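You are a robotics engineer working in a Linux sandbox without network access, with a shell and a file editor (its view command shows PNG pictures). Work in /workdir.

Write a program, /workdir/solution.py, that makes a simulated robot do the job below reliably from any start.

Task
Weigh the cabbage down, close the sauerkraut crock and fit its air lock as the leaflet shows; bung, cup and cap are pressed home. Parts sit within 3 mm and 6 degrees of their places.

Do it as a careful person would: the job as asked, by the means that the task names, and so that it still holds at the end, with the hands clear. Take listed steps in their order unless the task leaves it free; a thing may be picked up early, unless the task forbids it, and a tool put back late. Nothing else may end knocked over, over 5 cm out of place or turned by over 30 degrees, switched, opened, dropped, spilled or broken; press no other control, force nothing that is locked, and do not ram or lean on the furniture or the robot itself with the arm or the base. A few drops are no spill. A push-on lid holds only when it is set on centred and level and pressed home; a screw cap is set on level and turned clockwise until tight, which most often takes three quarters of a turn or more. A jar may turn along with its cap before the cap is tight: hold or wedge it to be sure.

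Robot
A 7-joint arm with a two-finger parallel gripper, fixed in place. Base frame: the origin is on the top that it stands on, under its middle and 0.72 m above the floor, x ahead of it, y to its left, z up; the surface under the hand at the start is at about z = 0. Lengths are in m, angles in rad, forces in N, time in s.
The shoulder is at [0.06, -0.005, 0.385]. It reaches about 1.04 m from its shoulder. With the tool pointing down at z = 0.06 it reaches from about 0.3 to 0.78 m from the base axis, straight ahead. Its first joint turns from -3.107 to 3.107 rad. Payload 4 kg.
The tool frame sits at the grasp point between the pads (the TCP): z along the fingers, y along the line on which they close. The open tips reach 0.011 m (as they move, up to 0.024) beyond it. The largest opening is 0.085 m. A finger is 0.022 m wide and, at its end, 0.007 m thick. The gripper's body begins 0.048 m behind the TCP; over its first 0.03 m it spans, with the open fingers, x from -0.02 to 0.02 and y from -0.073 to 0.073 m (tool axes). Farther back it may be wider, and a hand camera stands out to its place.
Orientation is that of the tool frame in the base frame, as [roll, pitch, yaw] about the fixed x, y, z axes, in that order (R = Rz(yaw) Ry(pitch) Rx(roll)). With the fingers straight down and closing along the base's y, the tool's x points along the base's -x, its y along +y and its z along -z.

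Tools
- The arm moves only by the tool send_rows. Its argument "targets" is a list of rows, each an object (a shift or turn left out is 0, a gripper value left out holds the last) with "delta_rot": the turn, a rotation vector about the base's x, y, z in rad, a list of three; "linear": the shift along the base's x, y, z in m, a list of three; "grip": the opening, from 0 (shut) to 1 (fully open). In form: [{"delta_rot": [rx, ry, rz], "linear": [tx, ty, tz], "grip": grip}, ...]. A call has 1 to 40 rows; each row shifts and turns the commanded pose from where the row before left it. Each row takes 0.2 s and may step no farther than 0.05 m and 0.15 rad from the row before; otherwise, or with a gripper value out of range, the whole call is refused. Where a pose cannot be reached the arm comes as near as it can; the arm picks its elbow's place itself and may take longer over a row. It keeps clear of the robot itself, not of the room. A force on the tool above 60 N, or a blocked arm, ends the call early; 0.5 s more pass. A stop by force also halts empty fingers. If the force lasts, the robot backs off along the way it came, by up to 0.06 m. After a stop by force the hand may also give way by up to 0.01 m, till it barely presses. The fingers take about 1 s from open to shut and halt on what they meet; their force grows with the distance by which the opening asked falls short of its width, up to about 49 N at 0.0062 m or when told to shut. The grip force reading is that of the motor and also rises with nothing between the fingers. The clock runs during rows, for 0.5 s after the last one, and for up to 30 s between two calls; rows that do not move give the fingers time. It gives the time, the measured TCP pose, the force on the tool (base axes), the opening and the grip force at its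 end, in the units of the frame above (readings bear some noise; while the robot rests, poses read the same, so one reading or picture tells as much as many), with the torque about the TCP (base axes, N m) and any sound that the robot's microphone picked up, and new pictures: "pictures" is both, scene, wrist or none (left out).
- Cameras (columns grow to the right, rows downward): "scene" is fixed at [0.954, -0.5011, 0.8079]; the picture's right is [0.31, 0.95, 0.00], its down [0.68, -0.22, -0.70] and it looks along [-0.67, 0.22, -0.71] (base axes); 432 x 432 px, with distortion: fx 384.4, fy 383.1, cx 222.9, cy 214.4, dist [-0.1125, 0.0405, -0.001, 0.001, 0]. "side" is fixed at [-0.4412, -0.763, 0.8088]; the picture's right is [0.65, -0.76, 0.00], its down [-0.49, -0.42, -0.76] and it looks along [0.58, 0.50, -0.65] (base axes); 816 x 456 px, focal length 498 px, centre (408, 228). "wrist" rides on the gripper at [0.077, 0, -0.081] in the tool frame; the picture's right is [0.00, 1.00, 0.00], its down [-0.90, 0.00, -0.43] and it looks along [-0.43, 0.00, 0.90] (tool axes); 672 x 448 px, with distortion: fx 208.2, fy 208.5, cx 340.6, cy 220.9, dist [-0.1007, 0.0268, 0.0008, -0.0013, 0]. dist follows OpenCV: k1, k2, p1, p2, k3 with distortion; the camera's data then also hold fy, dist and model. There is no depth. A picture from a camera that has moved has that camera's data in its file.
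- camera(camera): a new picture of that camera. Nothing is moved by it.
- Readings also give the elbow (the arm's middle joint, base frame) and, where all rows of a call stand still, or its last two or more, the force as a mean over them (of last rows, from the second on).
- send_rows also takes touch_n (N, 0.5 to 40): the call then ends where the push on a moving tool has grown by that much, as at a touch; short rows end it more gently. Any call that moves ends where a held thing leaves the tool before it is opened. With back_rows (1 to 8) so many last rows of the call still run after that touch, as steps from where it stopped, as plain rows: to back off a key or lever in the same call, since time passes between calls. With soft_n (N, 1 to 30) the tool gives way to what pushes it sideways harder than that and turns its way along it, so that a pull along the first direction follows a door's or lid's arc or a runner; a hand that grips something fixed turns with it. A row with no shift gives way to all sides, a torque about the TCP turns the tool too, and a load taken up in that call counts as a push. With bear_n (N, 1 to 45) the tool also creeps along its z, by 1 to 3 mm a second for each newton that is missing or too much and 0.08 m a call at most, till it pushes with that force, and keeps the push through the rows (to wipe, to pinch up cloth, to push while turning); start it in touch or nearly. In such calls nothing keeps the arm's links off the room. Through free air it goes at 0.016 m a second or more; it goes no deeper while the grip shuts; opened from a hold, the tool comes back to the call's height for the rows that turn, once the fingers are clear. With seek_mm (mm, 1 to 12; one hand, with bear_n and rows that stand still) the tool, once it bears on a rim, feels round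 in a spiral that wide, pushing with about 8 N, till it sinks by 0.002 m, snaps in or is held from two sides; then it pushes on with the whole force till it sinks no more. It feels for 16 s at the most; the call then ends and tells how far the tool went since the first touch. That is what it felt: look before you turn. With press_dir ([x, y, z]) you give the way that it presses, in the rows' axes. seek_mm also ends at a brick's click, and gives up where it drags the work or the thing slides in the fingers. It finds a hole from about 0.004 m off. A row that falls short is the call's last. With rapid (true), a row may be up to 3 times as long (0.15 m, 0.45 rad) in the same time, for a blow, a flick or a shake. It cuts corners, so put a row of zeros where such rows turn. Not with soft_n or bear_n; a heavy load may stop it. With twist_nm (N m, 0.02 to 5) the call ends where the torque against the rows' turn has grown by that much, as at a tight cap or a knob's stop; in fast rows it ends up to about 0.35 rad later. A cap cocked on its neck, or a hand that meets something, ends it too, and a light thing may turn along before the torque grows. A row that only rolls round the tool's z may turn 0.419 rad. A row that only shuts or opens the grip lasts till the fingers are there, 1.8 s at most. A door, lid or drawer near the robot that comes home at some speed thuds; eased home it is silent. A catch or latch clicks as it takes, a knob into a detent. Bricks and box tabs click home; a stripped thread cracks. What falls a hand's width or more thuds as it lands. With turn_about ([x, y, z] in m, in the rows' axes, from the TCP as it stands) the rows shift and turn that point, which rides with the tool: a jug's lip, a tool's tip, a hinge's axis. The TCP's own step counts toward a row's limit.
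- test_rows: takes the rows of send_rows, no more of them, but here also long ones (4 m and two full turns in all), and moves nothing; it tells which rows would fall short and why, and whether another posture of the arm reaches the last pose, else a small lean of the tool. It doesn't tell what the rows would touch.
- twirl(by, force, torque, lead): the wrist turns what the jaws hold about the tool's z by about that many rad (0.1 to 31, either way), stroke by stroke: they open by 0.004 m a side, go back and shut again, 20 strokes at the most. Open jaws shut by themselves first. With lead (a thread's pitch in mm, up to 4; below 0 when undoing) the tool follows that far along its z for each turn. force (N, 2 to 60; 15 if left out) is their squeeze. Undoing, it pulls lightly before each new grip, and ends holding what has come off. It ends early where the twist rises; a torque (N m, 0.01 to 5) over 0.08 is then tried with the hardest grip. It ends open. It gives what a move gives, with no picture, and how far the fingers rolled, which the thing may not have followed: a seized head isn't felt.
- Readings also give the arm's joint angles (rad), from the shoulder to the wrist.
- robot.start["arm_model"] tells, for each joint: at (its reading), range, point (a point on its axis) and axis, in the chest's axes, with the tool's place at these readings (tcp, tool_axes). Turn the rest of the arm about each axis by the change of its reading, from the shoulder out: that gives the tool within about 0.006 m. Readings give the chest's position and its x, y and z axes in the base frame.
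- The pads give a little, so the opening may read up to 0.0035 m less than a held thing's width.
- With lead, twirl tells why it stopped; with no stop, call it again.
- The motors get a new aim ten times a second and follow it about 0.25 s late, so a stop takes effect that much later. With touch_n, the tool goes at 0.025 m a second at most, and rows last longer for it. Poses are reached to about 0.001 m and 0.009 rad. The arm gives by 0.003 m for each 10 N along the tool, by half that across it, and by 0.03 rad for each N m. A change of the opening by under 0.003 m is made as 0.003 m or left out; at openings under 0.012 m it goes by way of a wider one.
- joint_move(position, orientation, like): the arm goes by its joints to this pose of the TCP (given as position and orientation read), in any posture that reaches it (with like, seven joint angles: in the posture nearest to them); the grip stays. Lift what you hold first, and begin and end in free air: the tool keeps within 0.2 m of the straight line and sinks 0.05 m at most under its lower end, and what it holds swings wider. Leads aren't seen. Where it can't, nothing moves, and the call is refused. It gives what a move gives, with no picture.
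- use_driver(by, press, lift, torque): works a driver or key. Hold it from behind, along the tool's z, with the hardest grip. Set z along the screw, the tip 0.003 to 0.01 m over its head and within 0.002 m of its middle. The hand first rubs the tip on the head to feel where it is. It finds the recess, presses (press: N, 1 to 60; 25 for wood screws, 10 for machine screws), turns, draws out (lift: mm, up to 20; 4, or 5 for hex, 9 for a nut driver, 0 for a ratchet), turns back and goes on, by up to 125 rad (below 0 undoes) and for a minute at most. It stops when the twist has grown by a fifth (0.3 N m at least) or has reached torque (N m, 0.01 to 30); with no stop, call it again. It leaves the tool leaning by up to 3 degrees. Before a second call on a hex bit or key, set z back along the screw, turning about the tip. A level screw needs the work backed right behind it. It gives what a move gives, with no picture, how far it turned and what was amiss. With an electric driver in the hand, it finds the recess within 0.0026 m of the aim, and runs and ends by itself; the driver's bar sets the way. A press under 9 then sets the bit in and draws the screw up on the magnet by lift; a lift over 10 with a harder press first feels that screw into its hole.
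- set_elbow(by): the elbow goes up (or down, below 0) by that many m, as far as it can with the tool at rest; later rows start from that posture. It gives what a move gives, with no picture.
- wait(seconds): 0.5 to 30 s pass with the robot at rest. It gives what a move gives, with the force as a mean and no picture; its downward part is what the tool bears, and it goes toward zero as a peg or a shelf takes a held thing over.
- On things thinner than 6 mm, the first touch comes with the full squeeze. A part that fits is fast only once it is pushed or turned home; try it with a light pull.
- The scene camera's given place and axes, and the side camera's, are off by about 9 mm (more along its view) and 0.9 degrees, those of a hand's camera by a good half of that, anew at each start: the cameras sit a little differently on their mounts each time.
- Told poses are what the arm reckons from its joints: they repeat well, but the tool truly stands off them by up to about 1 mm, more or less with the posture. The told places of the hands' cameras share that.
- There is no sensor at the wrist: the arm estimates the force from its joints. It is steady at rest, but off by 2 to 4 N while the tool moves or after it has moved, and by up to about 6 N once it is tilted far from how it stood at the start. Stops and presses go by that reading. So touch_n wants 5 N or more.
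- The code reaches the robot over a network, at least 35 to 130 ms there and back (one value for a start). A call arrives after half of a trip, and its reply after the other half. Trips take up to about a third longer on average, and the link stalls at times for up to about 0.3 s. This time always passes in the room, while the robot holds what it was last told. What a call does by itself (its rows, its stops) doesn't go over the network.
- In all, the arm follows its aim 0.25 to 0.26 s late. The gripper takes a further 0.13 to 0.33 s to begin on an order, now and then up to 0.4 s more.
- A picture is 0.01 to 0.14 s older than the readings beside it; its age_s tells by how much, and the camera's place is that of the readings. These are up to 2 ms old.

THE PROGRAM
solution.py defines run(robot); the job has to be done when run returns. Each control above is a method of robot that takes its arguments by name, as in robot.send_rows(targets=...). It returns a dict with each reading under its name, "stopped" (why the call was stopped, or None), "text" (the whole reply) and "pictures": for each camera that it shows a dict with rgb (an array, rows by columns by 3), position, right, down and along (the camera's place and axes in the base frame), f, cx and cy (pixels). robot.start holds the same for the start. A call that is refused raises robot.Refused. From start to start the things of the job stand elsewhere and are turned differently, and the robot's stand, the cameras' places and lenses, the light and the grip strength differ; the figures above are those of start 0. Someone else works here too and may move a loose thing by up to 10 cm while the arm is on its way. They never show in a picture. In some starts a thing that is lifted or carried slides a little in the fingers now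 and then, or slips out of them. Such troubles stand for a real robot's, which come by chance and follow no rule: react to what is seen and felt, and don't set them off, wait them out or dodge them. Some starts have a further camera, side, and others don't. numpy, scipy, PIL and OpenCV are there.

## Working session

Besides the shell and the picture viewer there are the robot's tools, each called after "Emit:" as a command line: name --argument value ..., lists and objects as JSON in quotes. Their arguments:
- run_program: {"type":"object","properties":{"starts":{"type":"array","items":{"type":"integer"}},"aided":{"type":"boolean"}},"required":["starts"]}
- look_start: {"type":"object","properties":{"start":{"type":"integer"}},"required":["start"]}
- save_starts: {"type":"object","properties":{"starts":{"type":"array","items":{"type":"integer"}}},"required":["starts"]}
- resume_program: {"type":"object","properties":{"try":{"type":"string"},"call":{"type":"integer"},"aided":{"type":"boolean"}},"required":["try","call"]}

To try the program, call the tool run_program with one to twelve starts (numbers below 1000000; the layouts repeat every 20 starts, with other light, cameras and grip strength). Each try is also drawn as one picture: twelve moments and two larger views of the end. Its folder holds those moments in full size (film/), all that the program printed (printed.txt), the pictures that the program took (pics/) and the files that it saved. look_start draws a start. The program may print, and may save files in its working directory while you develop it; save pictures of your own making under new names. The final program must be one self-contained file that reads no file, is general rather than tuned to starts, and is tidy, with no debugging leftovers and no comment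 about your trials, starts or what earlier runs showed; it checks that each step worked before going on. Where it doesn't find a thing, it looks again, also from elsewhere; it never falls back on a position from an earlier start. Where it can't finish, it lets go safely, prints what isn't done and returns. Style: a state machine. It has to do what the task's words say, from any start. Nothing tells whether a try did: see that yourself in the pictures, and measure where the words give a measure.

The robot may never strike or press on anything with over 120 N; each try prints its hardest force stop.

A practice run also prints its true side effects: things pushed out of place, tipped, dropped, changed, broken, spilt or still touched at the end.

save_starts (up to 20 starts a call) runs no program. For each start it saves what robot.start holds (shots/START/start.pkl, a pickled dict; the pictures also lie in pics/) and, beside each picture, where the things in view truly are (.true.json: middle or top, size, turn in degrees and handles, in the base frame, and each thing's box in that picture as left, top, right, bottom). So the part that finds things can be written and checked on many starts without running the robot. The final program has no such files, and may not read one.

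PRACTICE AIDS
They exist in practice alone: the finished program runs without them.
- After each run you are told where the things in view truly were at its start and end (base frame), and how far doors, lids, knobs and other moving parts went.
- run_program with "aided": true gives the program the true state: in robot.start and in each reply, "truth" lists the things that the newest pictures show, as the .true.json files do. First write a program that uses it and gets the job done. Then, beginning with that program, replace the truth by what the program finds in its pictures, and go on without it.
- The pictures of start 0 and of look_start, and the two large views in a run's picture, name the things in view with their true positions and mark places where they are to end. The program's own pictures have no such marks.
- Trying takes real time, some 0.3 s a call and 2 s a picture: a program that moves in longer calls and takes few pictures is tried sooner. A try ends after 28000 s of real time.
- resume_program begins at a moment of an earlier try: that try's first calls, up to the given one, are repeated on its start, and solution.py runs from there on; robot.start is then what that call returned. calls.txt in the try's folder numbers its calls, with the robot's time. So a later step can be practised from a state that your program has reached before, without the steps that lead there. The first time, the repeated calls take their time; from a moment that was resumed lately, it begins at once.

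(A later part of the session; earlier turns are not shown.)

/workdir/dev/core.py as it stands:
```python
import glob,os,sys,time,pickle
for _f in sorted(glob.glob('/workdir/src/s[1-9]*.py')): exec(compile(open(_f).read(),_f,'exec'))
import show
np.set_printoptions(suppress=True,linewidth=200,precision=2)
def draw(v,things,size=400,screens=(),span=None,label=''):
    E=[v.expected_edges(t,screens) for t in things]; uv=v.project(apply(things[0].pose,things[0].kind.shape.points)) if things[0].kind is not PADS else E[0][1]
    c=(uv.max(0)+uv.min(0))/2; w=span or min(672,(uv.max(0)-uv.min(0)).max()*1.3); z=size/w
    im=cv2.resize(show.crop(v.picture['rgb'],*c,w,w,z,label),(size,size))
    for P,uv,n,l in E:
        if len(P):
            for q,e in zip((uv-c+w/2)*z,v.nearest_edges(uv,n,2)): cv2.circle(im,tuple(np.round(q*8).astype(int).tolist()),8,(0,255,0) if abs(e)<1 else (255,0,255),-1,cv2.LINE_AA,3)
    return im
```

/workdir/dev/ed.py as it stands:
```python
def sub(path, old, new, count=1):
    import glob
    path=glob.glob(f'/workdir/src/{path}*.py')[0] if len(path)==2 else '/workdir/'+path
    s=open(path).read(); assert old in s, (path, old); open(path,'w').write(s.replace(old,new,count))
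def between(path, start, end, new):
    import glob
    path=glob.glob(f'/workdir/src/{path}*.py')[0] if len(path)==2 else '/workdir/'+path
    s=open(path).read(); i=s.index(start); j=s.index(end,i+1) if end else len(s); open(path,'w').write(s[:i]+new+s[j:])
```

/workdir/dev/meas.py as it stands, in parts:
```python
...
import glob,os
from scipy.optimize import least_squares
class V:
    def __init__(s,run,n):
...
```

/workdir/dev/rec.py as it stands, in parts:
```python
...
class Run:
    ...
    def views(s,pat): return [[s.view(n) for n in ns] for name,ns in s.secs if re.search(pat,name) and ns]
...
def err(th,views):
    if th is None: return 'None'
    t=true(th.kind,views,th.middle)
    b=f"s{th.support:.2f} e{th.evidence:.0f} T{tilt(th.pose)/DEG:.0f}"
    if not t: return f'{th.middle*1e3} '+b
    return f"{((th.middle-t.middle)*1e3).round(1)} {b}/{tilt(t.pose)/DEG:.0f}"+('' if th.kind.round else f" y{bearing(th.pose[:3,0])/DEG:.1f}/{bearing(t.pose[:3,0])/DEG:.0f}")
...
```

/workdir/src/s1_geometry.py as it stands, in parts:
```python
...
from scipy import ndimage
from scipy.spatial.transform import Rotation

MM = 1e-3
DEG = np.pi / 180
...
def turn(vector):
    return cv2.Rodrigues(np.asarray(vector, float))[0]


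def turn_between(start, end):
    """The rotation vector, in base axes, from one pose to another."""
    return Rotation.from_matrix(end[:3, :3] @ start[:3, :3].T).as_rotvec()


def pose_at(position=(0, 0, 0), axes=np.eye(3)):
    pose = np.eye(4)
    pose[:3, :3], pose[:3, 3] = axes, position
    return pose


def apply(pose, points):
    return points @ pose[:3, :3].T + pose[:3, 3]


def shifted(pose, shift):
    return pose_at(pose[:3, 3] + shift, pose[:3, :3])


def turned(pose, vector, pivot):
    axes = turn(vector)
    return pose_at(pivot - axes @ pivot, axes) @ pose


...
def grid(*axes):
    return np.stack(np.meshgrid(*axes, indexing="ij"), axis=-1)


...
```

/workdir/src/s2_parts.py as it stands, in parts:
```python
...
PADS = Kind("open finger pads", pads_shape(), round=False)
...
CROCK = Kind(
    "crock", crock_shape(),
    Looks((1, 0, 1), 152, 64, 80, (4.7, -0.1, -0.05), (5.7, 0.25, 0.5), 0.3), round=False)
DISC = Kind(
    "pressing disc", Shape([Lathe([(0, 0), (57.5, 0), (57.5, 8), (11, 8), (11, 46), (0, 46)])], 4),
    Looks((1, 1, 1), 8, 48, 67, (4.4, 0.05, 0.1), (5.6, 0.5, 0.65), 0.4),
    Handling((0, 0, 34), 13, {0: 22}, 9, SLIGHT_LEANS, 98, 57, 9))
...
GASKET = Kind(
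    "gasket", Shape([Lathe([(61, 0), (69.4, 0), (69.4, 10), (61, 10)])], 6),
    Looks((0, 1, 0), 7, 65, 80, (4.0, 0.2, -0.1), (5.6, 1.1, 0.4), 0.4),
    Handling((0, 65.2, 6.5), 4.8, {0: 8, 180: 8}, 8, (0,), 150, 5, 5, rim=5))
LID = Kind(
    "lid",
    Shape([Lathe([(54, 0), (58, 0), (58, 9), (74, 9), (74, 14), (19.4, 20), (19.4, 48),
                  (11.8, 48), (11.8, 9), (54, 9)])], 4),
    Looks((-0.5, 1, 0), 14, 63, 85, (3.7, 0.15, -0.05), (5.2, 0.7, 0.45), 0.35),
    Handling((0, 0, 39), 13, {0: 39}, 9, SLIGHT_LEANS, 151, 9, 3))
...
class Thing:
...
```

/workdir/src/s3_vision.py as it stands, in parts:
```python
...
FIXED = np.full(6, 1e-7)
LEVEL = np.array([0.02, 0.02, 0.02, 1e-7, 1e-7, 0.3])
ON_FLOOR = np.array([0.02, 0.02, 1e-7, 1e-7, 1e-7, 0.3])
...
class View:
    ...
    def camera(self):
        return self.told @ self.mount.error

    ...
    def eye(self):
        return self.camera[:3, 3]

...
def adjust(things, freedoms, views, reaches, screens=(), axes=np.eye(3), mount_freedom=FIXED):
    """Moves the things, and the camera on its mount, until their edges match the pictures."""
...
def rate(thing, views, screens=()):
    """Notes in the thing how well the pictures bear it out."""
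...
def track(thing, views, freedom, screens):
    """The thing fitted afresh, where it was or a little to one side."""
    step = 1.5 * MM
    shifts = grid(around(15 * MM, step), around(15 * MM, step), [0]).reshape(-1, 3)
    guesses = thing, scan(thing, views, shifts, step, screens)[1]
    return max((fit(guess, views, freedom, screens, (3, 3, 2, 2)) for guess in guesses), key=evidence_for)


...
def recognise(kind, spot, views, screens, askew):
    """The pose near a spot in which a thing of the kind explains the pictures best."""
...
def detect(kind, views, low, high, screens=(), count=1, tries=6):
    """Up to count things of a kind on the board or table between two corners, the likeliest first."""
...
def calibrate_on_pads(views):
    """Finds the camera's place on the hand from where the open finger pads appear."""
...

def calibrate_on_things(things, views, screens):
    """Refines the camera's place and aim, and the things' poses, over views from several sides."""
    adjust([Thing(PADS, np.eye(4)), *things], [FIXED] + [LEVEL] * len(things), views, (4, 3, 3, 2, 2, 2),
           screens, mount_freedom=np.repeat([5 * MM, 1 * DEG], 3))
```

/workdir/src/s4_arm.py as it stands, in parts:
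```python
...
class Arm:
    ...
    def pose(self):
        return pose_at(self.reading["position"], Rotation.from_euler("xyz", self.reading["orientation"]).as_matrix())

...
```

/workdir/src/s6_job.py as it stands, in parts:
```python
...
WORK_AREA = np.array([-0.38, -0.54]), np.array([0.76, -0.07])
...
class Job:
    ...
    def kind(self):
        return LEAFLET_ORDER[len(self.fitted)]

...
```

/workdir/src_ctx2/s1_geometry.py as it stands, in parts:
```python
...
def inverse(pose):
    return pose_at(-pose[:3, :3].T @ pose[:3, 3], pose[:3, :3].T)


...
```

View /workdir/v/a.png

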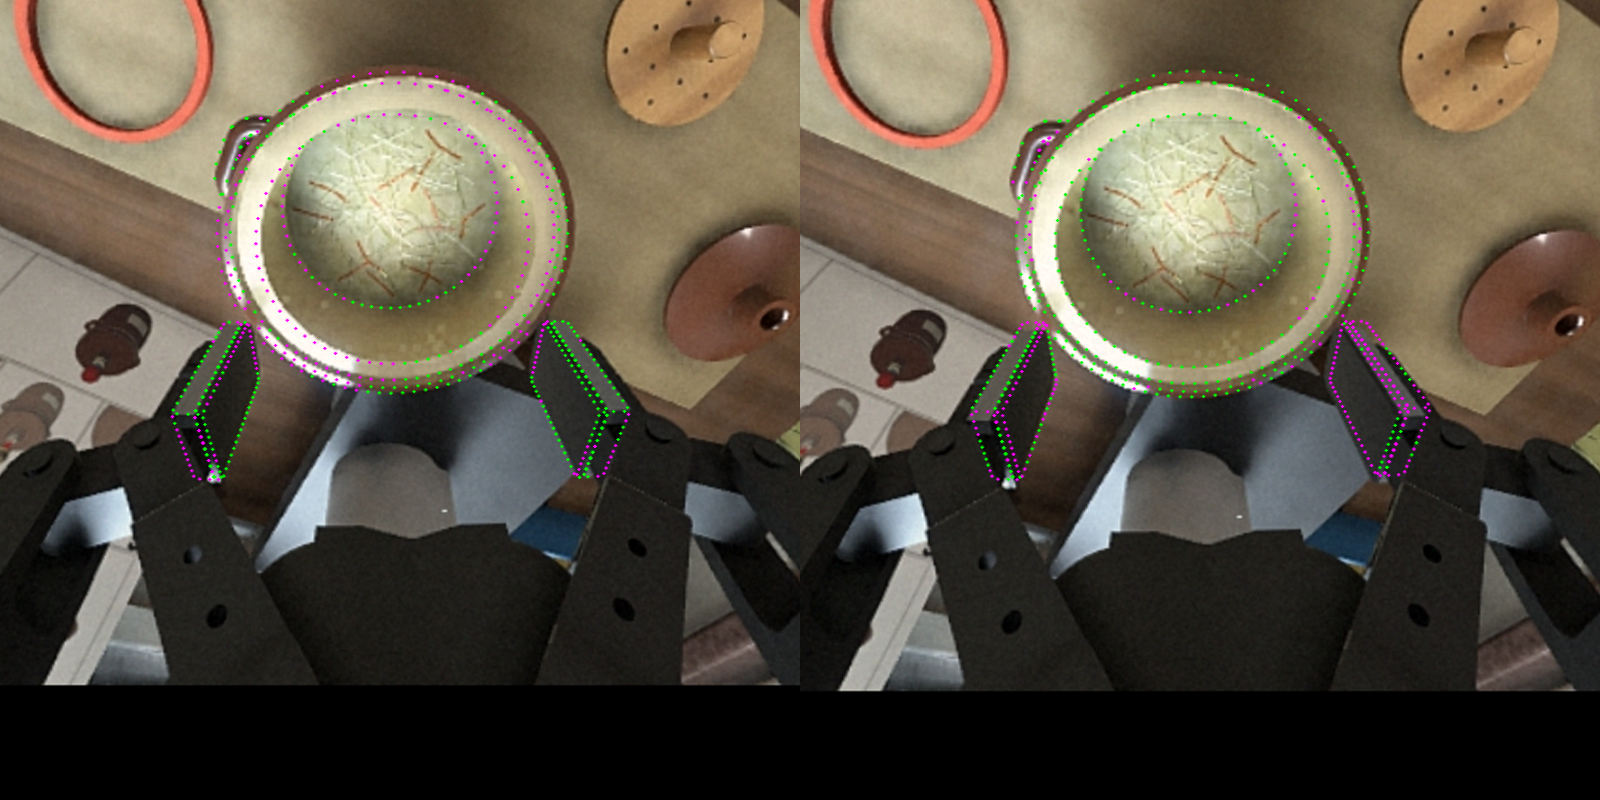

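```bash
cd /workdir/dev && cat > t9.py <<'E'
from rec import *
def m(R): return f"{(R.mount.error[:3,3]*1e3).round(1)} {(turn_between(np.eye(4),R.mount.error)*1e3).round(1)}"
def pads(V): 
    p=rate(Thing(PADS,np.eye(4)),V); return f'pads s{p.support:.2f} e{p.evidence:.0f}'
for d in sorted(glob.glob('/workdir/runs/'+sys.argv[1])):
    R=Run(os.path.basename(d)); V=R.views('SURVEY')[0]; S=V[:4]; R.mount.error=np.eye(4)
    calibrate_on_pads(S); print(R.name,'pads',m(R),pads(V)); e0=R.mount.error.copy()
    crocks=detect(CROCK,S,*WORK_AREA,tries=3); L=[t for k in (LID,DISC,GASKET) for t in detect(k,S,*WORK_AREA,crocks)]
    P=[t.pose for t in crocks+L]
    pivot=apply(inverse(V[0].camera),V[0].tool[:3,3])
    for spin in grid([-.02,0,.02],[-.02,0,.02],[0]).reshape(-1,3):
        t0=time.time()
        R.mount.error=e0@turned(np.eye(4),spin,pivot)
        for t,p in zip(crocks+L,P): t.pose=p
        calibrate_on_things(crocks+L,V,crocks); print('  ',spin,m(R),pads(V),[err(rate(t,V,[c for c in crocks if c is not t]),V) for t in crocks+L][:2],round(time.time()-t0,1))
        calibrate_on_things(crocks+L,V,crocks); print('       again       ',m(R),pads(V),[err(rate(t,V,[c for c in crocks if c is not t]),V) for t in crocks+L][:2],round(time.time()-t0,1))
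E
python3 t9.py 011_start23
```

```text
011_start23 pads [-4.7  2.8 -4.1] [ 0.   0.  -2.8] pads s0.54 e1719
   [-0.02 -0.02  0.  ] [-3.   1.4 -3.1] [-12.5 -15.   -1.2] pads s0.57 e1909 ['[ 2.1  3.  -0.1] s0.34 e119 T0/0 y179.4/0', '[ 2.6  2.9 -2.5] s0.30 e-71 T0/0'] 1.0
       again        [-3.9  1.9 -3.1] [-6.7 -7.5 -2.1] pads s0.60 e2203 ['[1.6 1.9 0.2] s0.40 e1137 T0/0 y179.6/0', '[ 2.   2.3 -1.8] s0.36 e76 T0/0'] 2.0
   [-0.02  0.    0.  ] [-4.7  2.  -3.1] [-6.1  1.  -0.5] pads s0.62 e2387 ['[ 2.2  3.2 -1.2] s0.38 e677 T0/0 y179.3/0', '[ 2.3  6.  -2.5] s0.62 e820 T0/0'] 1.2
       again        [-5.   2.6 -3.3] [0.6 3.4 0.2] pads s0.64 e2563 ['[ 1.9  2.  -0.5] s0.43 e1620 T0/0 y179.6/0', '[ 1.5  4.3 -1.8] s0.67 e951 T0/0'] 2.1
   [-0.02  0.02  0.  ] [-6.5  1.5 -2.8] [-12.1  17.2  -1.8] pads s0.60 e2236 ['[ 2.3  3.6 -0.8] s0.31 e-360 T0/0 y178.9/0', '[ 0.5  3.  -5.7] s0.27 e-161 T0/0'] 1.0
       again        [-5.9  2.1 -3. ] [-5.1 12.8  1.4] pads s0.63 e2478 ['[ 1.8  3.1 -1.5] s0.35 e334 T0/0 y179.1/0', '[-1.8  4.6 -8.1] s0.31 e-55 T0/0'] 1.9
   [ 0.   -0.02  0.  ] [-3.7  3.  -3.8] [  3.4 -10.8  -4.5] pads s0.58 e2035 ['[ 2.3  2.9 -0.9] s0.35 e337 T0/0 y178.5/0', '[ 6.4  3.2 -1.7] s0.57 e676 T0/0'] 1.0
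       again        [-4.2  3.2 -3.7] [ 6.3 -5.8 -3.6] pads s0.61 e2252 ['[ 2.   1.8 -0.9] s0.38 e794 T0/0 y178.0/0', '[ 4.7  2.4 -2.3] s0.61 e787 T0/0'] 2.0
   [0. 0. 0.] [-4.9  2.9 -3.5] [3.5 3.1 0.6] pads s0.65 e2599 ['[ 2.4  2.9 -0.6] s0.41 e1224 T0/0 y179.0/0', '[ 1.6  3.4 -1.8] s0.67 e960 T0/0'] 1.0
       again        [-5.2  3.5 -3.6] [9.9 5.2 0.9] pads s0.66 e2729 ['[ 2.   1.1 -0.6] s0.45 e1940 T0/0 y179.4/0', '[ 1.  1. -1.] s0.75 e1169 T0/0'] 1.9
   [0.   0.02 0.  ] [-6.2  3.2 -3.5] [ 6.6 14.8 -0.2] pads s0.65 e2647 ['[ 2.3  3.1 -1.7] s0.34 e114 T0/0 y179.5/0', '[-2.2  3.7 -8. ] s0.34 e35 T0/0'] 1.0
       again        [-5.6  3.6 -3.6] [10.8  9.9  1.4] pads s0.66 e2692 ['[ 2.2  2.  -2.6] s0.39 e893 T0/0 y179.8/0', '[-1.   1.4 -5.5] s0.45 e337 T0/0'] 1.9
   [ 0.02 -0.02  0.  ] [-3.1  4.5 -4.3] [ 18.  -14.5  -2.4] pads s0.60 e2190 ['[ 2.2  3.4 -0.6] s0.32 e-223 T0/0 y178.5/0', '[ 5.7  1.3 -5.1] s0.49 e459 T0/0'] 1.0
       again        [-3.7  4.1 -4.1] [15.3 -9.6 -3.1] pads s0.61 e2265 ['[ 1.7  3.2 -0.6] s0.33 e-62 T0/0 y178.4/0', '[ 5.7  0.3 -4.3] s0.60 e749 T0/0'] 2.0
   [0.02 0.   0.  ] [-5.1  4.1 -3.9] [15.3  3.9 -2. ] pads s0.65 e2578 ['[ 2.2  3.2 -0.3] s0.36 e462 T0/0 y177.5/0', '[ 1.7 -1.  -1.5] s0.74 e1141 T0/0'] 1.0
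       again        [-5.2  4.1 -3.8] [16.4  6.4  1.4] pads s0.66 e2711 ['[ 1.7  2.2 -0.9] s0.38 e822 T0/0 y176.7/0', '[ 0.5 -1.1 -0.9] s0.81 e1348 T0/0'] 2.0
   [0.02 0.02 0.  ] [-6.9  4.9 -4. ] [23.4 18.8 -4.5] pads s0.64 e2501 ['[ 2.3  2.9 -1.4] s0.33 e-16 T0/0 y179.0/0', '[-1.9  0.4 -7.1] s0.34 e26 T0/0'] 1.0
       again        [-6.4  4.7 -3.9] [22.1 14.8 -2.9] pads s0.65 e2639 ['[ 2.5  2.1 -1.5] s0.34 e169 T0/0 y178.9/0', '[-1.9 -2.2 -5.7] s0.48 e411 T0/0'] 2.1
```

```bash
cd /workdir/dev && python3 - <<'E'
from ed import *
between('s3','def calibrate_on_things',None,'''def aim_on_things(things, views, screens):
    """Turns the camera about the pads until a thing, fitted in each picture alone, comes out at one place."""
    rows, misses = [], []
    for (index, thing), view in itertools.product(enumerate(things), views):
        alone = track(thing, [view], ON_FLOOR, [screen for screen in screens if screen is not thing])
        sight = alone.middle - view.eye
        across = np.cross(np.eye(3), sight) / (sight @ sight) * (alone.support > thing.kind.looks.support)
        row = np.zeros((3, len(things) + 1, 3))
        row[:, index], row[:, -1] = np.eye(3), np.cross(alone.middle - view.tool[:3, 3], view.camera[:3, :3].T).T
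        rows.append(across @ row.reshape(3, -1))
        misses.append(across @ (alone.middle - thing.middle))
    rows, misses = np.vstack(rows), np.concatenate(misses)
    solved = least_squares(lambda moves: np.append(rows @ moves - misses, 0.05 * moves), np.zeros(rows.shape[1]),
                           loss="soft_l1", f_scale=0.1 * DEG)
    *shifts, spin = solved.x.reshape(-1, 3)
    view = views[0]
    view.mount.error = inverse(view.told) @ turned(view.camera, view.camera[:3, :3] @ spin, view.tool[:3, 3])
    for thing, shift in zip(things, shifts):
        thing.pose = shifted(thing.pose, shift)


def calibrate_on_things(things, views, screens):
    """Refines the camera's place and aim, and the things' poses, over views from several sides."""
    for _ in range(2):
        aim_on_things(things, views, screens)
        adjust([Thing(PADS, np.eye(4)), *things], [FIXED] + [LEVEL] * len(things), views, (3, 3, 2, 2, 2),
               screens, mount_freedom=np.repeat([5 * MM, 1 * DEG], 3))


''')
sub('s1','from scipy.spatial','from scipy.optimize import least_squares\nfrom scipy.spatial')
E
cat > t9.py <<'E'
from rec import *
def m(e): return f"{(e[:3,3]*1e3).round(1)} {(turn_between(np.eye(4),e)*1e3).round(1)}"
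def pads(V): 
    p=rate(Thing(PADS,np.eye(4)),V); return f'pads s{p.support:.2f}'
rng=np.random.default_rng(int(sys.argv[3]) if len(sys.argv)>3 else 0)
for d in sorted(glob.glob('/workdir/runs/'+sys.argv[1])):
    R=Run(os.path.basename(d)); V=R.views('SURVEY')[0][:7]; S=V[:4]; was=R.mount.error.copy(); R.mount.error=np.eye(4); k=float(sys.argv[2]); extra=np.eye(4)
    if k:
        new=pose_at(np.clip(rng.normal(size=3)*[3,3,6],-11,11)*MM*min(k,1),turn(rng.normal(size=3)*0.006*k)); extra=was@inverse(new)
        for v in V: v.told=v.told@extra
    calibrate_on_pads(S)
    crocks=detect(CROCK,S,*WORK_AREA,tries=3)
    if not crocks: print(R.name,'NO CROCK',m(new)); continue
    L=[t for k in (LID,DISC,GASKET) for t in detect(k,S,*WORK_AREA,crocks)]; t0=time.time()
    calibrate_on_things(crocks+L,V,crocks); print(R.name,m(new) if k else '','| was',m(was),'now',m(extra@R.mount.error),pads(V),len(L),err(recognise(CROCK,crocks[0].pose[:3,3],V[4:],(),False),V),round(time.time()-t0,1),flush=True)
E
python3 t9.py 011_start23 0; (python3 t9.py '00[6-9]*' 0 > /tmp/a.txt & python3 t9.py '01*' 0 > /tmp/b.txt; wait); cat /tmp/a.txt /tmp/b.txt
```

```text
011_start23  | was [-4.9  2.9 -3.5] [3.4 3.2 0.6] now [-5.3  4.1 -3.9] [16.4  6.9  1.4] pads s0.66 3 [ 1.  -1.4 -0.1] s0.85 e4876 T0/0 y-179.8/0 6.0
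006_start3  | was [ 0.2  6.6 11.4] [ 5.6 -0.8 -4.2] now [ 0.2  6.6 11.4] [ 5.8 -0.9 -4.2] pads s0.65 3 [ 0.9 -0.3 -0.6] s0.85 e5564 T0/0 y0.1/0 6.2
007_start0  | was [  5.3   1.7 -11.3] [0.8 4.2 8.9] now [  4.7   1.8 -10.8] [4.6 6.1 1.6] pads s0.73 3 [-0.5  0.9 -0.4] s0.88 e4896 T0/0 y-179.1/1 5.1
007_start1  | was [-3.4  2.8 -2.7] [-3.6  6.5 -4.2] now [-3.6  2.6 -2.5] [-5.5  8.5 -3.9] pads s0.70 3 [-0.   0.  -0.5] s0.86 e5030 T0/0 y0.8/2 6.7
007_start2  | was [ 1.3 -0.8 -0.9] [-5.7  6.6 -1.3] now [ 1.3 -0.8 -0.9] [-6.   6.8 -1.2] pads s0.70 3 [ 0.4  0.  -0.6] s0.85 e5030 T0/0 y0.8/1 6.6
007_start4  | was [ 2.7  3.  -9.9] [-3.5 -4.   4. ] now [ 2.7  3.  -9.9] [-3.4 -4.2  4.2] pads s0.66 3 [ 0.1 -0.6 -0.5] s0.86 e4785 T0/0 y-0.5/-1 6.2
007_start7  | was [ 1.5 -0.5  6.5] [-3.8  4.  12.9] now [ 1.5 -0.5  6.5] [-3.7  4.  13. ] pads s0.68 3 [-0.1 -0.2 -0.7] s0.87 e5538 T0/0 y-0.7/-1 6.7
007_start9  | was [-2.1  1.6 -2.4] [-2.5  0.1  3.9] now [-2.   0.9 -2.1] [-8.4  1.2  7.9] pads s0.71 3 [-0.1  0.3 -0.6] s0.85 e4989 T0/0 y-179.0/0 6.7
008_start1  | was [-3.4  2.7 -2.7] [-4.3  6.9 -3.9] now [-3.5  2.5 -2.6] [-6.   8.4 -3.7] pads s0.70 3 [ 0.1  0.1 -0.6] s0.86 e5070 T0/0 y1.3/2 6.6
008_start11  | was [0.2 2.9 5.6] [-6.4  2.7  2.4] now [0.2 2.8 5.6] [-6.7  3.3  2.4] pads s0.70 3 [ 0.4  1.2 -0.3] s0.85 e5237 T0/0 y-0.0/0 6.8
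008_start17  | was [4.1 0.6 4.4] [-5.3  2.7  3. ] now [4.1 0.6 4.4] [-5.3  2.8  2.9] pads s0.71 3 [ 0.4 -0.6 -0.3] s0.87 e5407 T0/0 y-1.0/-2 6.5
008_start19  | was [ 4.4 -2.8  7.8] [-3.4  1.6 -2.2] now [ 4.4 -2.8  7.8] [-3.4  1.6 -2.2] pads s0.71 3 [-0.4 -0.7 -0.6] s0.87 e5499 T0/0 y0.9/2 7.4
009_start10  | was [-2.6  5.3  2.1] [-6.5  0.3 -0.6] now [-2.6  5.3  2.1] [-6.5  0.3 -0.5] pads s0.61 3 [-0.5  0.3 -0.8] s0.79 e4511 T0/0 y179.9/0 4.9
009_start2  | was [ 1.2 -0.8 -0.9] [-5.8  6.8 -1.2] now [ 1.2 -0.9 -0.8] [-6.   6.9 -1.2] pads s0.74 3 [ 0.4 -0.1 -0.5] s0.87 e5172 T0/0 y0.9/1 3.7
009_start5  | was [-5.5 -2.4  1.3] [-2.3 -1.  -6.2] now [-5.5 -2.4  1.3] [-2.3 -1.  -6.1] pads s0.62 3 [-0.7  0.2 -0.5] s0.85 e5015 T0/0 y-178.9/1 3.7
010_start12  | was [-1.6  3.3  2.8] [ -6.8   1.9 -10.1] now [-1.6  3.3  2.8] [ -6.9   2.  -10.1] pads s0.76 3 [ 0.4  0.3 -0.5] s0.86 e5289 T0/0 y-0.5/-1 5.9
010_start13  | was [ -0.3   2.5 -11.1] [-3.3  0.4  3.7] now [ -0.3   2.5 -11.1] [-3.4  0.4  3.7] pads s0.61 3 [-0.8 -0.3 -0.8] s0.82 e4401 T0/0 y-0.2/1 6.1
010_start2  | was [ 1.2 -0.8 -0.8] [-5.8  6.5 -1.3] now [ 1.2 -0.9 -0.8] [-6.   6.7 -1.3] pads s0.73 3 [ 0.5 -0.1 -0.6] s0.83 e4818 T0/0 y0.8/1 6.7
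010_start8  | was [2.1 0.2 2.5] [-5.5  7.4 -2.2] now [2.1 0.2 2.6] [-6.8  8.3 -2. ] pads s0.65 3 [-0.1 -0.2 -0.5] s0.84 e5039 T0/0 y-179.4/0 6.1
011_start14  | was [-2.2  5.4  1.8] [-7.8  4.2  3.7] now [-2.2  5.4  1.8] [-8.   4.3  3.7] pads s0.58 3 [ 1.1  0.1 -0. ] s0.79 e4501 T0/0 y-179.3/1 6.5
011_start15  | was [-1.8  0.5 -6.7] [-1.4 -5.  -1.1] now [-1.7  0.5 -6.7] [-1.6 -5.1 -1. ] pads s0.64 3 [ 0.1 -0.5 -0.6] s0.86 e4860 T0/0 y0.5/1 6.3
011_start16  | was [ 3.3 -3.5 -3.8] [-6.2 -0.8 -0.7] now [ 3.3 -3.5 -3.7] [-6.4 -0.9 -0.8] pads s0.71 3 [ 0.2  1.  -0.9] s0.84 e4802 T0/0 y-0.7/-1 6.3
011_start18  | was [-1.1 -1.3  5.2] [-0.6  4.2  7.8] now [-1.1 -1.3  5.2] [-0.7  4.3  7.9] pads s0.70 3 [ 0.5 -0.4 -0.4] s0.86 e5324 T0/0 y1.6/1 6.5
011_start22  | was [ 0.2  4.9 -3.9] [-2.7  7.7 -3.1] now [ 0.2  4.9 -3.8] [-2.7  7.8 -3.2] pads s0.64 3 [ 0.3 -0.1 -0.7] s0.87 e5100 T0/0 y-179.2/1 6.3
011_start23  | was [-4.9  2.9 -3.5] [3.4 3.2 0.6] now [-5.3  4.1 -3.9] [16.4  6.9  1.4] pads s0.66 3 [ 1.  -1.4 -0.1] s0.85 e4876 T0/0 y-179.8/0 6.3
011_start42  | was [-2.2  0.7 -1. ] [-7.6  3.4  4.7] now [-2.2  0.7 -1. ] [-7.9  3.7  4.8] pads s0.63 3 [-0.   1.  -0.4] s0.82 e4682 T0/0 y0.7/1 6.9
011_start6  | was [-0.6  3.4  6.2] [-7.8  1.   3.3] now [-0.6  3.4  6.2] [-8.2  1.   3.6] pads s0.69 3 [-0.4  0.9 -0.8] s0.80 e4845 T0/0 y180.0/0 5.5
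```

```bash
cd /workdir/dev && (python3 t9.py '00[6-9]*' 2.5 1 > /tmp/a.txt & python3 t9.py '01*' 2.5 2 > /tmp/b.txt; wait); cat /tmp/a.txt /tmp/b.txt | sed 's/| was.* now/| now/'
```

```text
006_start3 [1.  2.5 2. ] [-19.5  13.6   6.7] | now [ 0.2  6.6 11.3] [ 5.8 -0.9 -4.2] pads s0.65 3 [ 0.9 -0.3 -0.5] s0.85 e5561 T0/0 y0.1/0 7.1
007_start0 [-1.6  1.7  2.2] [4.4 0.4 8.2] | now [  4.8   2.9 -13. ] [4.7 5.9 1.7] pads s0.64 3 [-0.5  0.9  2. ] s0.88 e4893 T0/0 y0.9/1 5.2
007_start1 [-2.2 -0.5 -2.9] [ 9.   0.6 -4.4] | now [-3.6  2.6 -2.5] [-5.5  8.5 -3.9] pads s0.70 3 [-0.   0.  -0.5] s0.86 e5030 T0/0 y0.8/2 5.6
007_start2 [-2.3 -0.8  0. ] [-4.1 19.4 15.1] | now [ 1.3 -0.8 -0.9] [-5.9  6.8 -1.2] pads s0.71 3 [ 0.4  0.  -0.6] s0.85 e5019 T0/0 y0.8/1 6.8
007_start4 [-8.1 -5.7 -1. ] [-6.3  3.2  3.3] | now [ 2.7  3.  -9.9] [-3.4 -4.2  4.2] pads s0.66 3 [ 0.1 -0.6 -0.5] s0.86 e4785 T0/0 y-0.5/-1 7.2
007_start7 [ 6.4 -3.3 -2.3] [30.6  9.7  9.9] | now [ 1.5 -0.5  6.5] [-3.7  4.  13. ] pads s0.68 3 [-0.1 -0.2 -0.7] s0.87 e5542 T0/0 y-0.7/-1 5.2
007_start9 [-1.5 -4.9  1. ] [  1.6 -18.4 -10.2] | now [-1.9  1.1 -2.4] [-8.3  1.1  8. ] pads s0.66 3 [-0.1  0.3 -0.3] s0.85 e5004 T0/0 y-179.0/0 4.4
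008_start1 [-0.2 -2.8 -0.6] [ 1.4  0.5 -7.6] | now [-3.5  2.6 -2.6] [-6.   8.4 -3.7] pads s0.70 3 [ 0.1  0.  -0.6] s0.87 e5153 T0/0 y1.7/2 4.7
008_start11 [1.8 2.7 1.9] [-12.3  11.   -7.5] | now [0.2 3.7 3.7] [-6.7  3.3  2.4] pads s0.56 3 [0.4 1.2 1.7] s0.85 e5251 T0/0 y-0.0/0 6.8
008_start17 [ 2.6 -3.2  5.5] [ -0.3 -18.7  -4.7] | now [4.1 0.6 4.4] [-5.4  2.8  3. ] pads s0.71 3 [ 0.4 -0.6 -0.3] s0.87 e5414 T0/0 y-1.0/-2 5.8
008_start19 [ 0.2  0.8 -5.9] [-16.6   3.   -7. ] | now [ 4.4 -2.8  7.8] [-3.4  1.6 -2.2] pads s0.70 3 [-0.4 -0.7 -0.6] s0.87 e5496 T0/0 y0.9/2 4.4
009_start10 [ 0.7  2.3 -9.9] [ 3.8 18.4 -4.5] | now [-2.6  5.3  2.1] [-6.5  0.3 -0.5] pads s0.61 3 [-0.5  0.3 -0.8] s0.79 e4499 T0/0 y-0.0/0 3.9
009_start2 [-2.4  2.3  1.5] [ 13.4  -5.2 -22.2] | now [ 1.2 -0.9 -0.9] [-6.   6.9 -1.2] pads s0.74 3 [ 0.4 -0.1 -0.5] s0.87 e5172 T0/0 y0.9/1 6.1
009_start5 [-0.3 -1.3  4.7] [  2.9 -24.5 -17.9] | now [-5.5 -2.3  1.2] [-2.4 -1.  -6.1] pads s0.62 3 [-0.7  0.2 -0.3] s0.85 e5051 T0/0 y-178.9/1 6.2
010_start12 [ 0.6 -1.6 -2.5] [-36.6  27.   17.2] | now [-1.6  3.3  2.8] [ -6.9   2.  -10.1] pads s0.76 3 [ 0.4  0.3 -0.5] s0.86 e5281 T0/0 y-0.5/-1 5.3
010_start13 [-1.   2.3  1.7] [-8.3 14.7 -4.7] | now [ -0.3   2.5 -11.1] [-3.4  0.4  3.7] pads s0.61 3 [-0.8 -0.3 -0.8] s0.83 e4401 T0/0 y-0.2/1 6.5
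010_start2 [-1.  -2.4  2.7] [-1.5  8.2 -9.1] | now [ 1.2 -0.9 -0.8] [-6.   6.7 -1.2] pads s0.73 3 [ 0.5 -0.1 -0.6] s0.83 e4818 T0/0 y0.9/1 6.2
010_start8 [ 0.4 -2.7  5. ] [2.8 5.  6.2] | now [2.1 0.2 2.6] [-6.8  8.3 -2. ] pads s0.65 3 [-0.1 -0.2 -0.5] s0.84 e5046 T0/0 y-179.4/0 4.2
011_start14 [-3.   2.3 11. ] [-24.6 -25.9 -22.6] | now [-2.2  5.4  1.8] [-8.   4.3  3.7] pads s0.57 3 [1.1 0.1 0. ] s0.79 e4498 T0/0 y-179.1/1 5.8
011_start15 [2.5 0.4 6.5] [10.8  3.2  4.3] | now [-1.7  0.5 -6.7] [-1.6 -5.1 -1. ] pads s0.64 3 [ 0.1 -0.5 -0.6] s0.86 e4861 T0/0 y0.5/1 6.5
011_start16 [-0.5  2.6 -6.8] [-6.3  3.6 27. ] | now [ 3.3 -3.5 -3.7] [-6.4 -0.9 -0.8] pads s0.71 3 [ 0.2  1.  -0.9] s0.84 e4803 T0/0 y-0.7/-1 5.5
011_start18 [-2.3 -3.2 -3.4] [14.5 -3.5 19.9] | now [-1.1 -1.3  5.2] [-0.7  4.3  7.9] pads s0.70 3 [ 0.5 -0.4 -0.4] s0.86 e5324 T0/0 y1.6/1 6.0
011_start22 [-5.6  3.4  6.2] [-21.3   2.3  18.2] | now [ 0.2  4.9 -3.8] [-2.7  7.8 -3.2] pads s0.64 3 [ 0.3 -0.1 -0.7] s0.87 e5101 T0/0 y-179.2/1 5.8
011_start23 [ 0.3  3.  11. ] [  4.1  -4.2 -11.6] | now [-5.3  4.1 -3.8] [16.4  6.9  1.3] pads s0.66 3 [ 1.  -1.4 -0.1] s0.85 e4877 T0/0 y-179.8/0 6.1
011_start42 [ 1.9 -0.6 -1.1] [ -1.6   9.7 -16. ] | now [-2.2  0.7 -1.1] [-7.8  3.6  4.7] pads s0.63 3 [-0.   1.  -0.3] s0.82 e4716 T0/0 y0.7/1 4.4
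011_start6 [-4.6 -7.3  7.2] [ 1.1 22.7 -0.1] | now [-0.6  3.4  6.2] [-8.2  1.   3.6] pads s0.69 3 [-0.4  0.9 -0.8] s0.80 e4846 T0/0 y180.0/0 4.6
```

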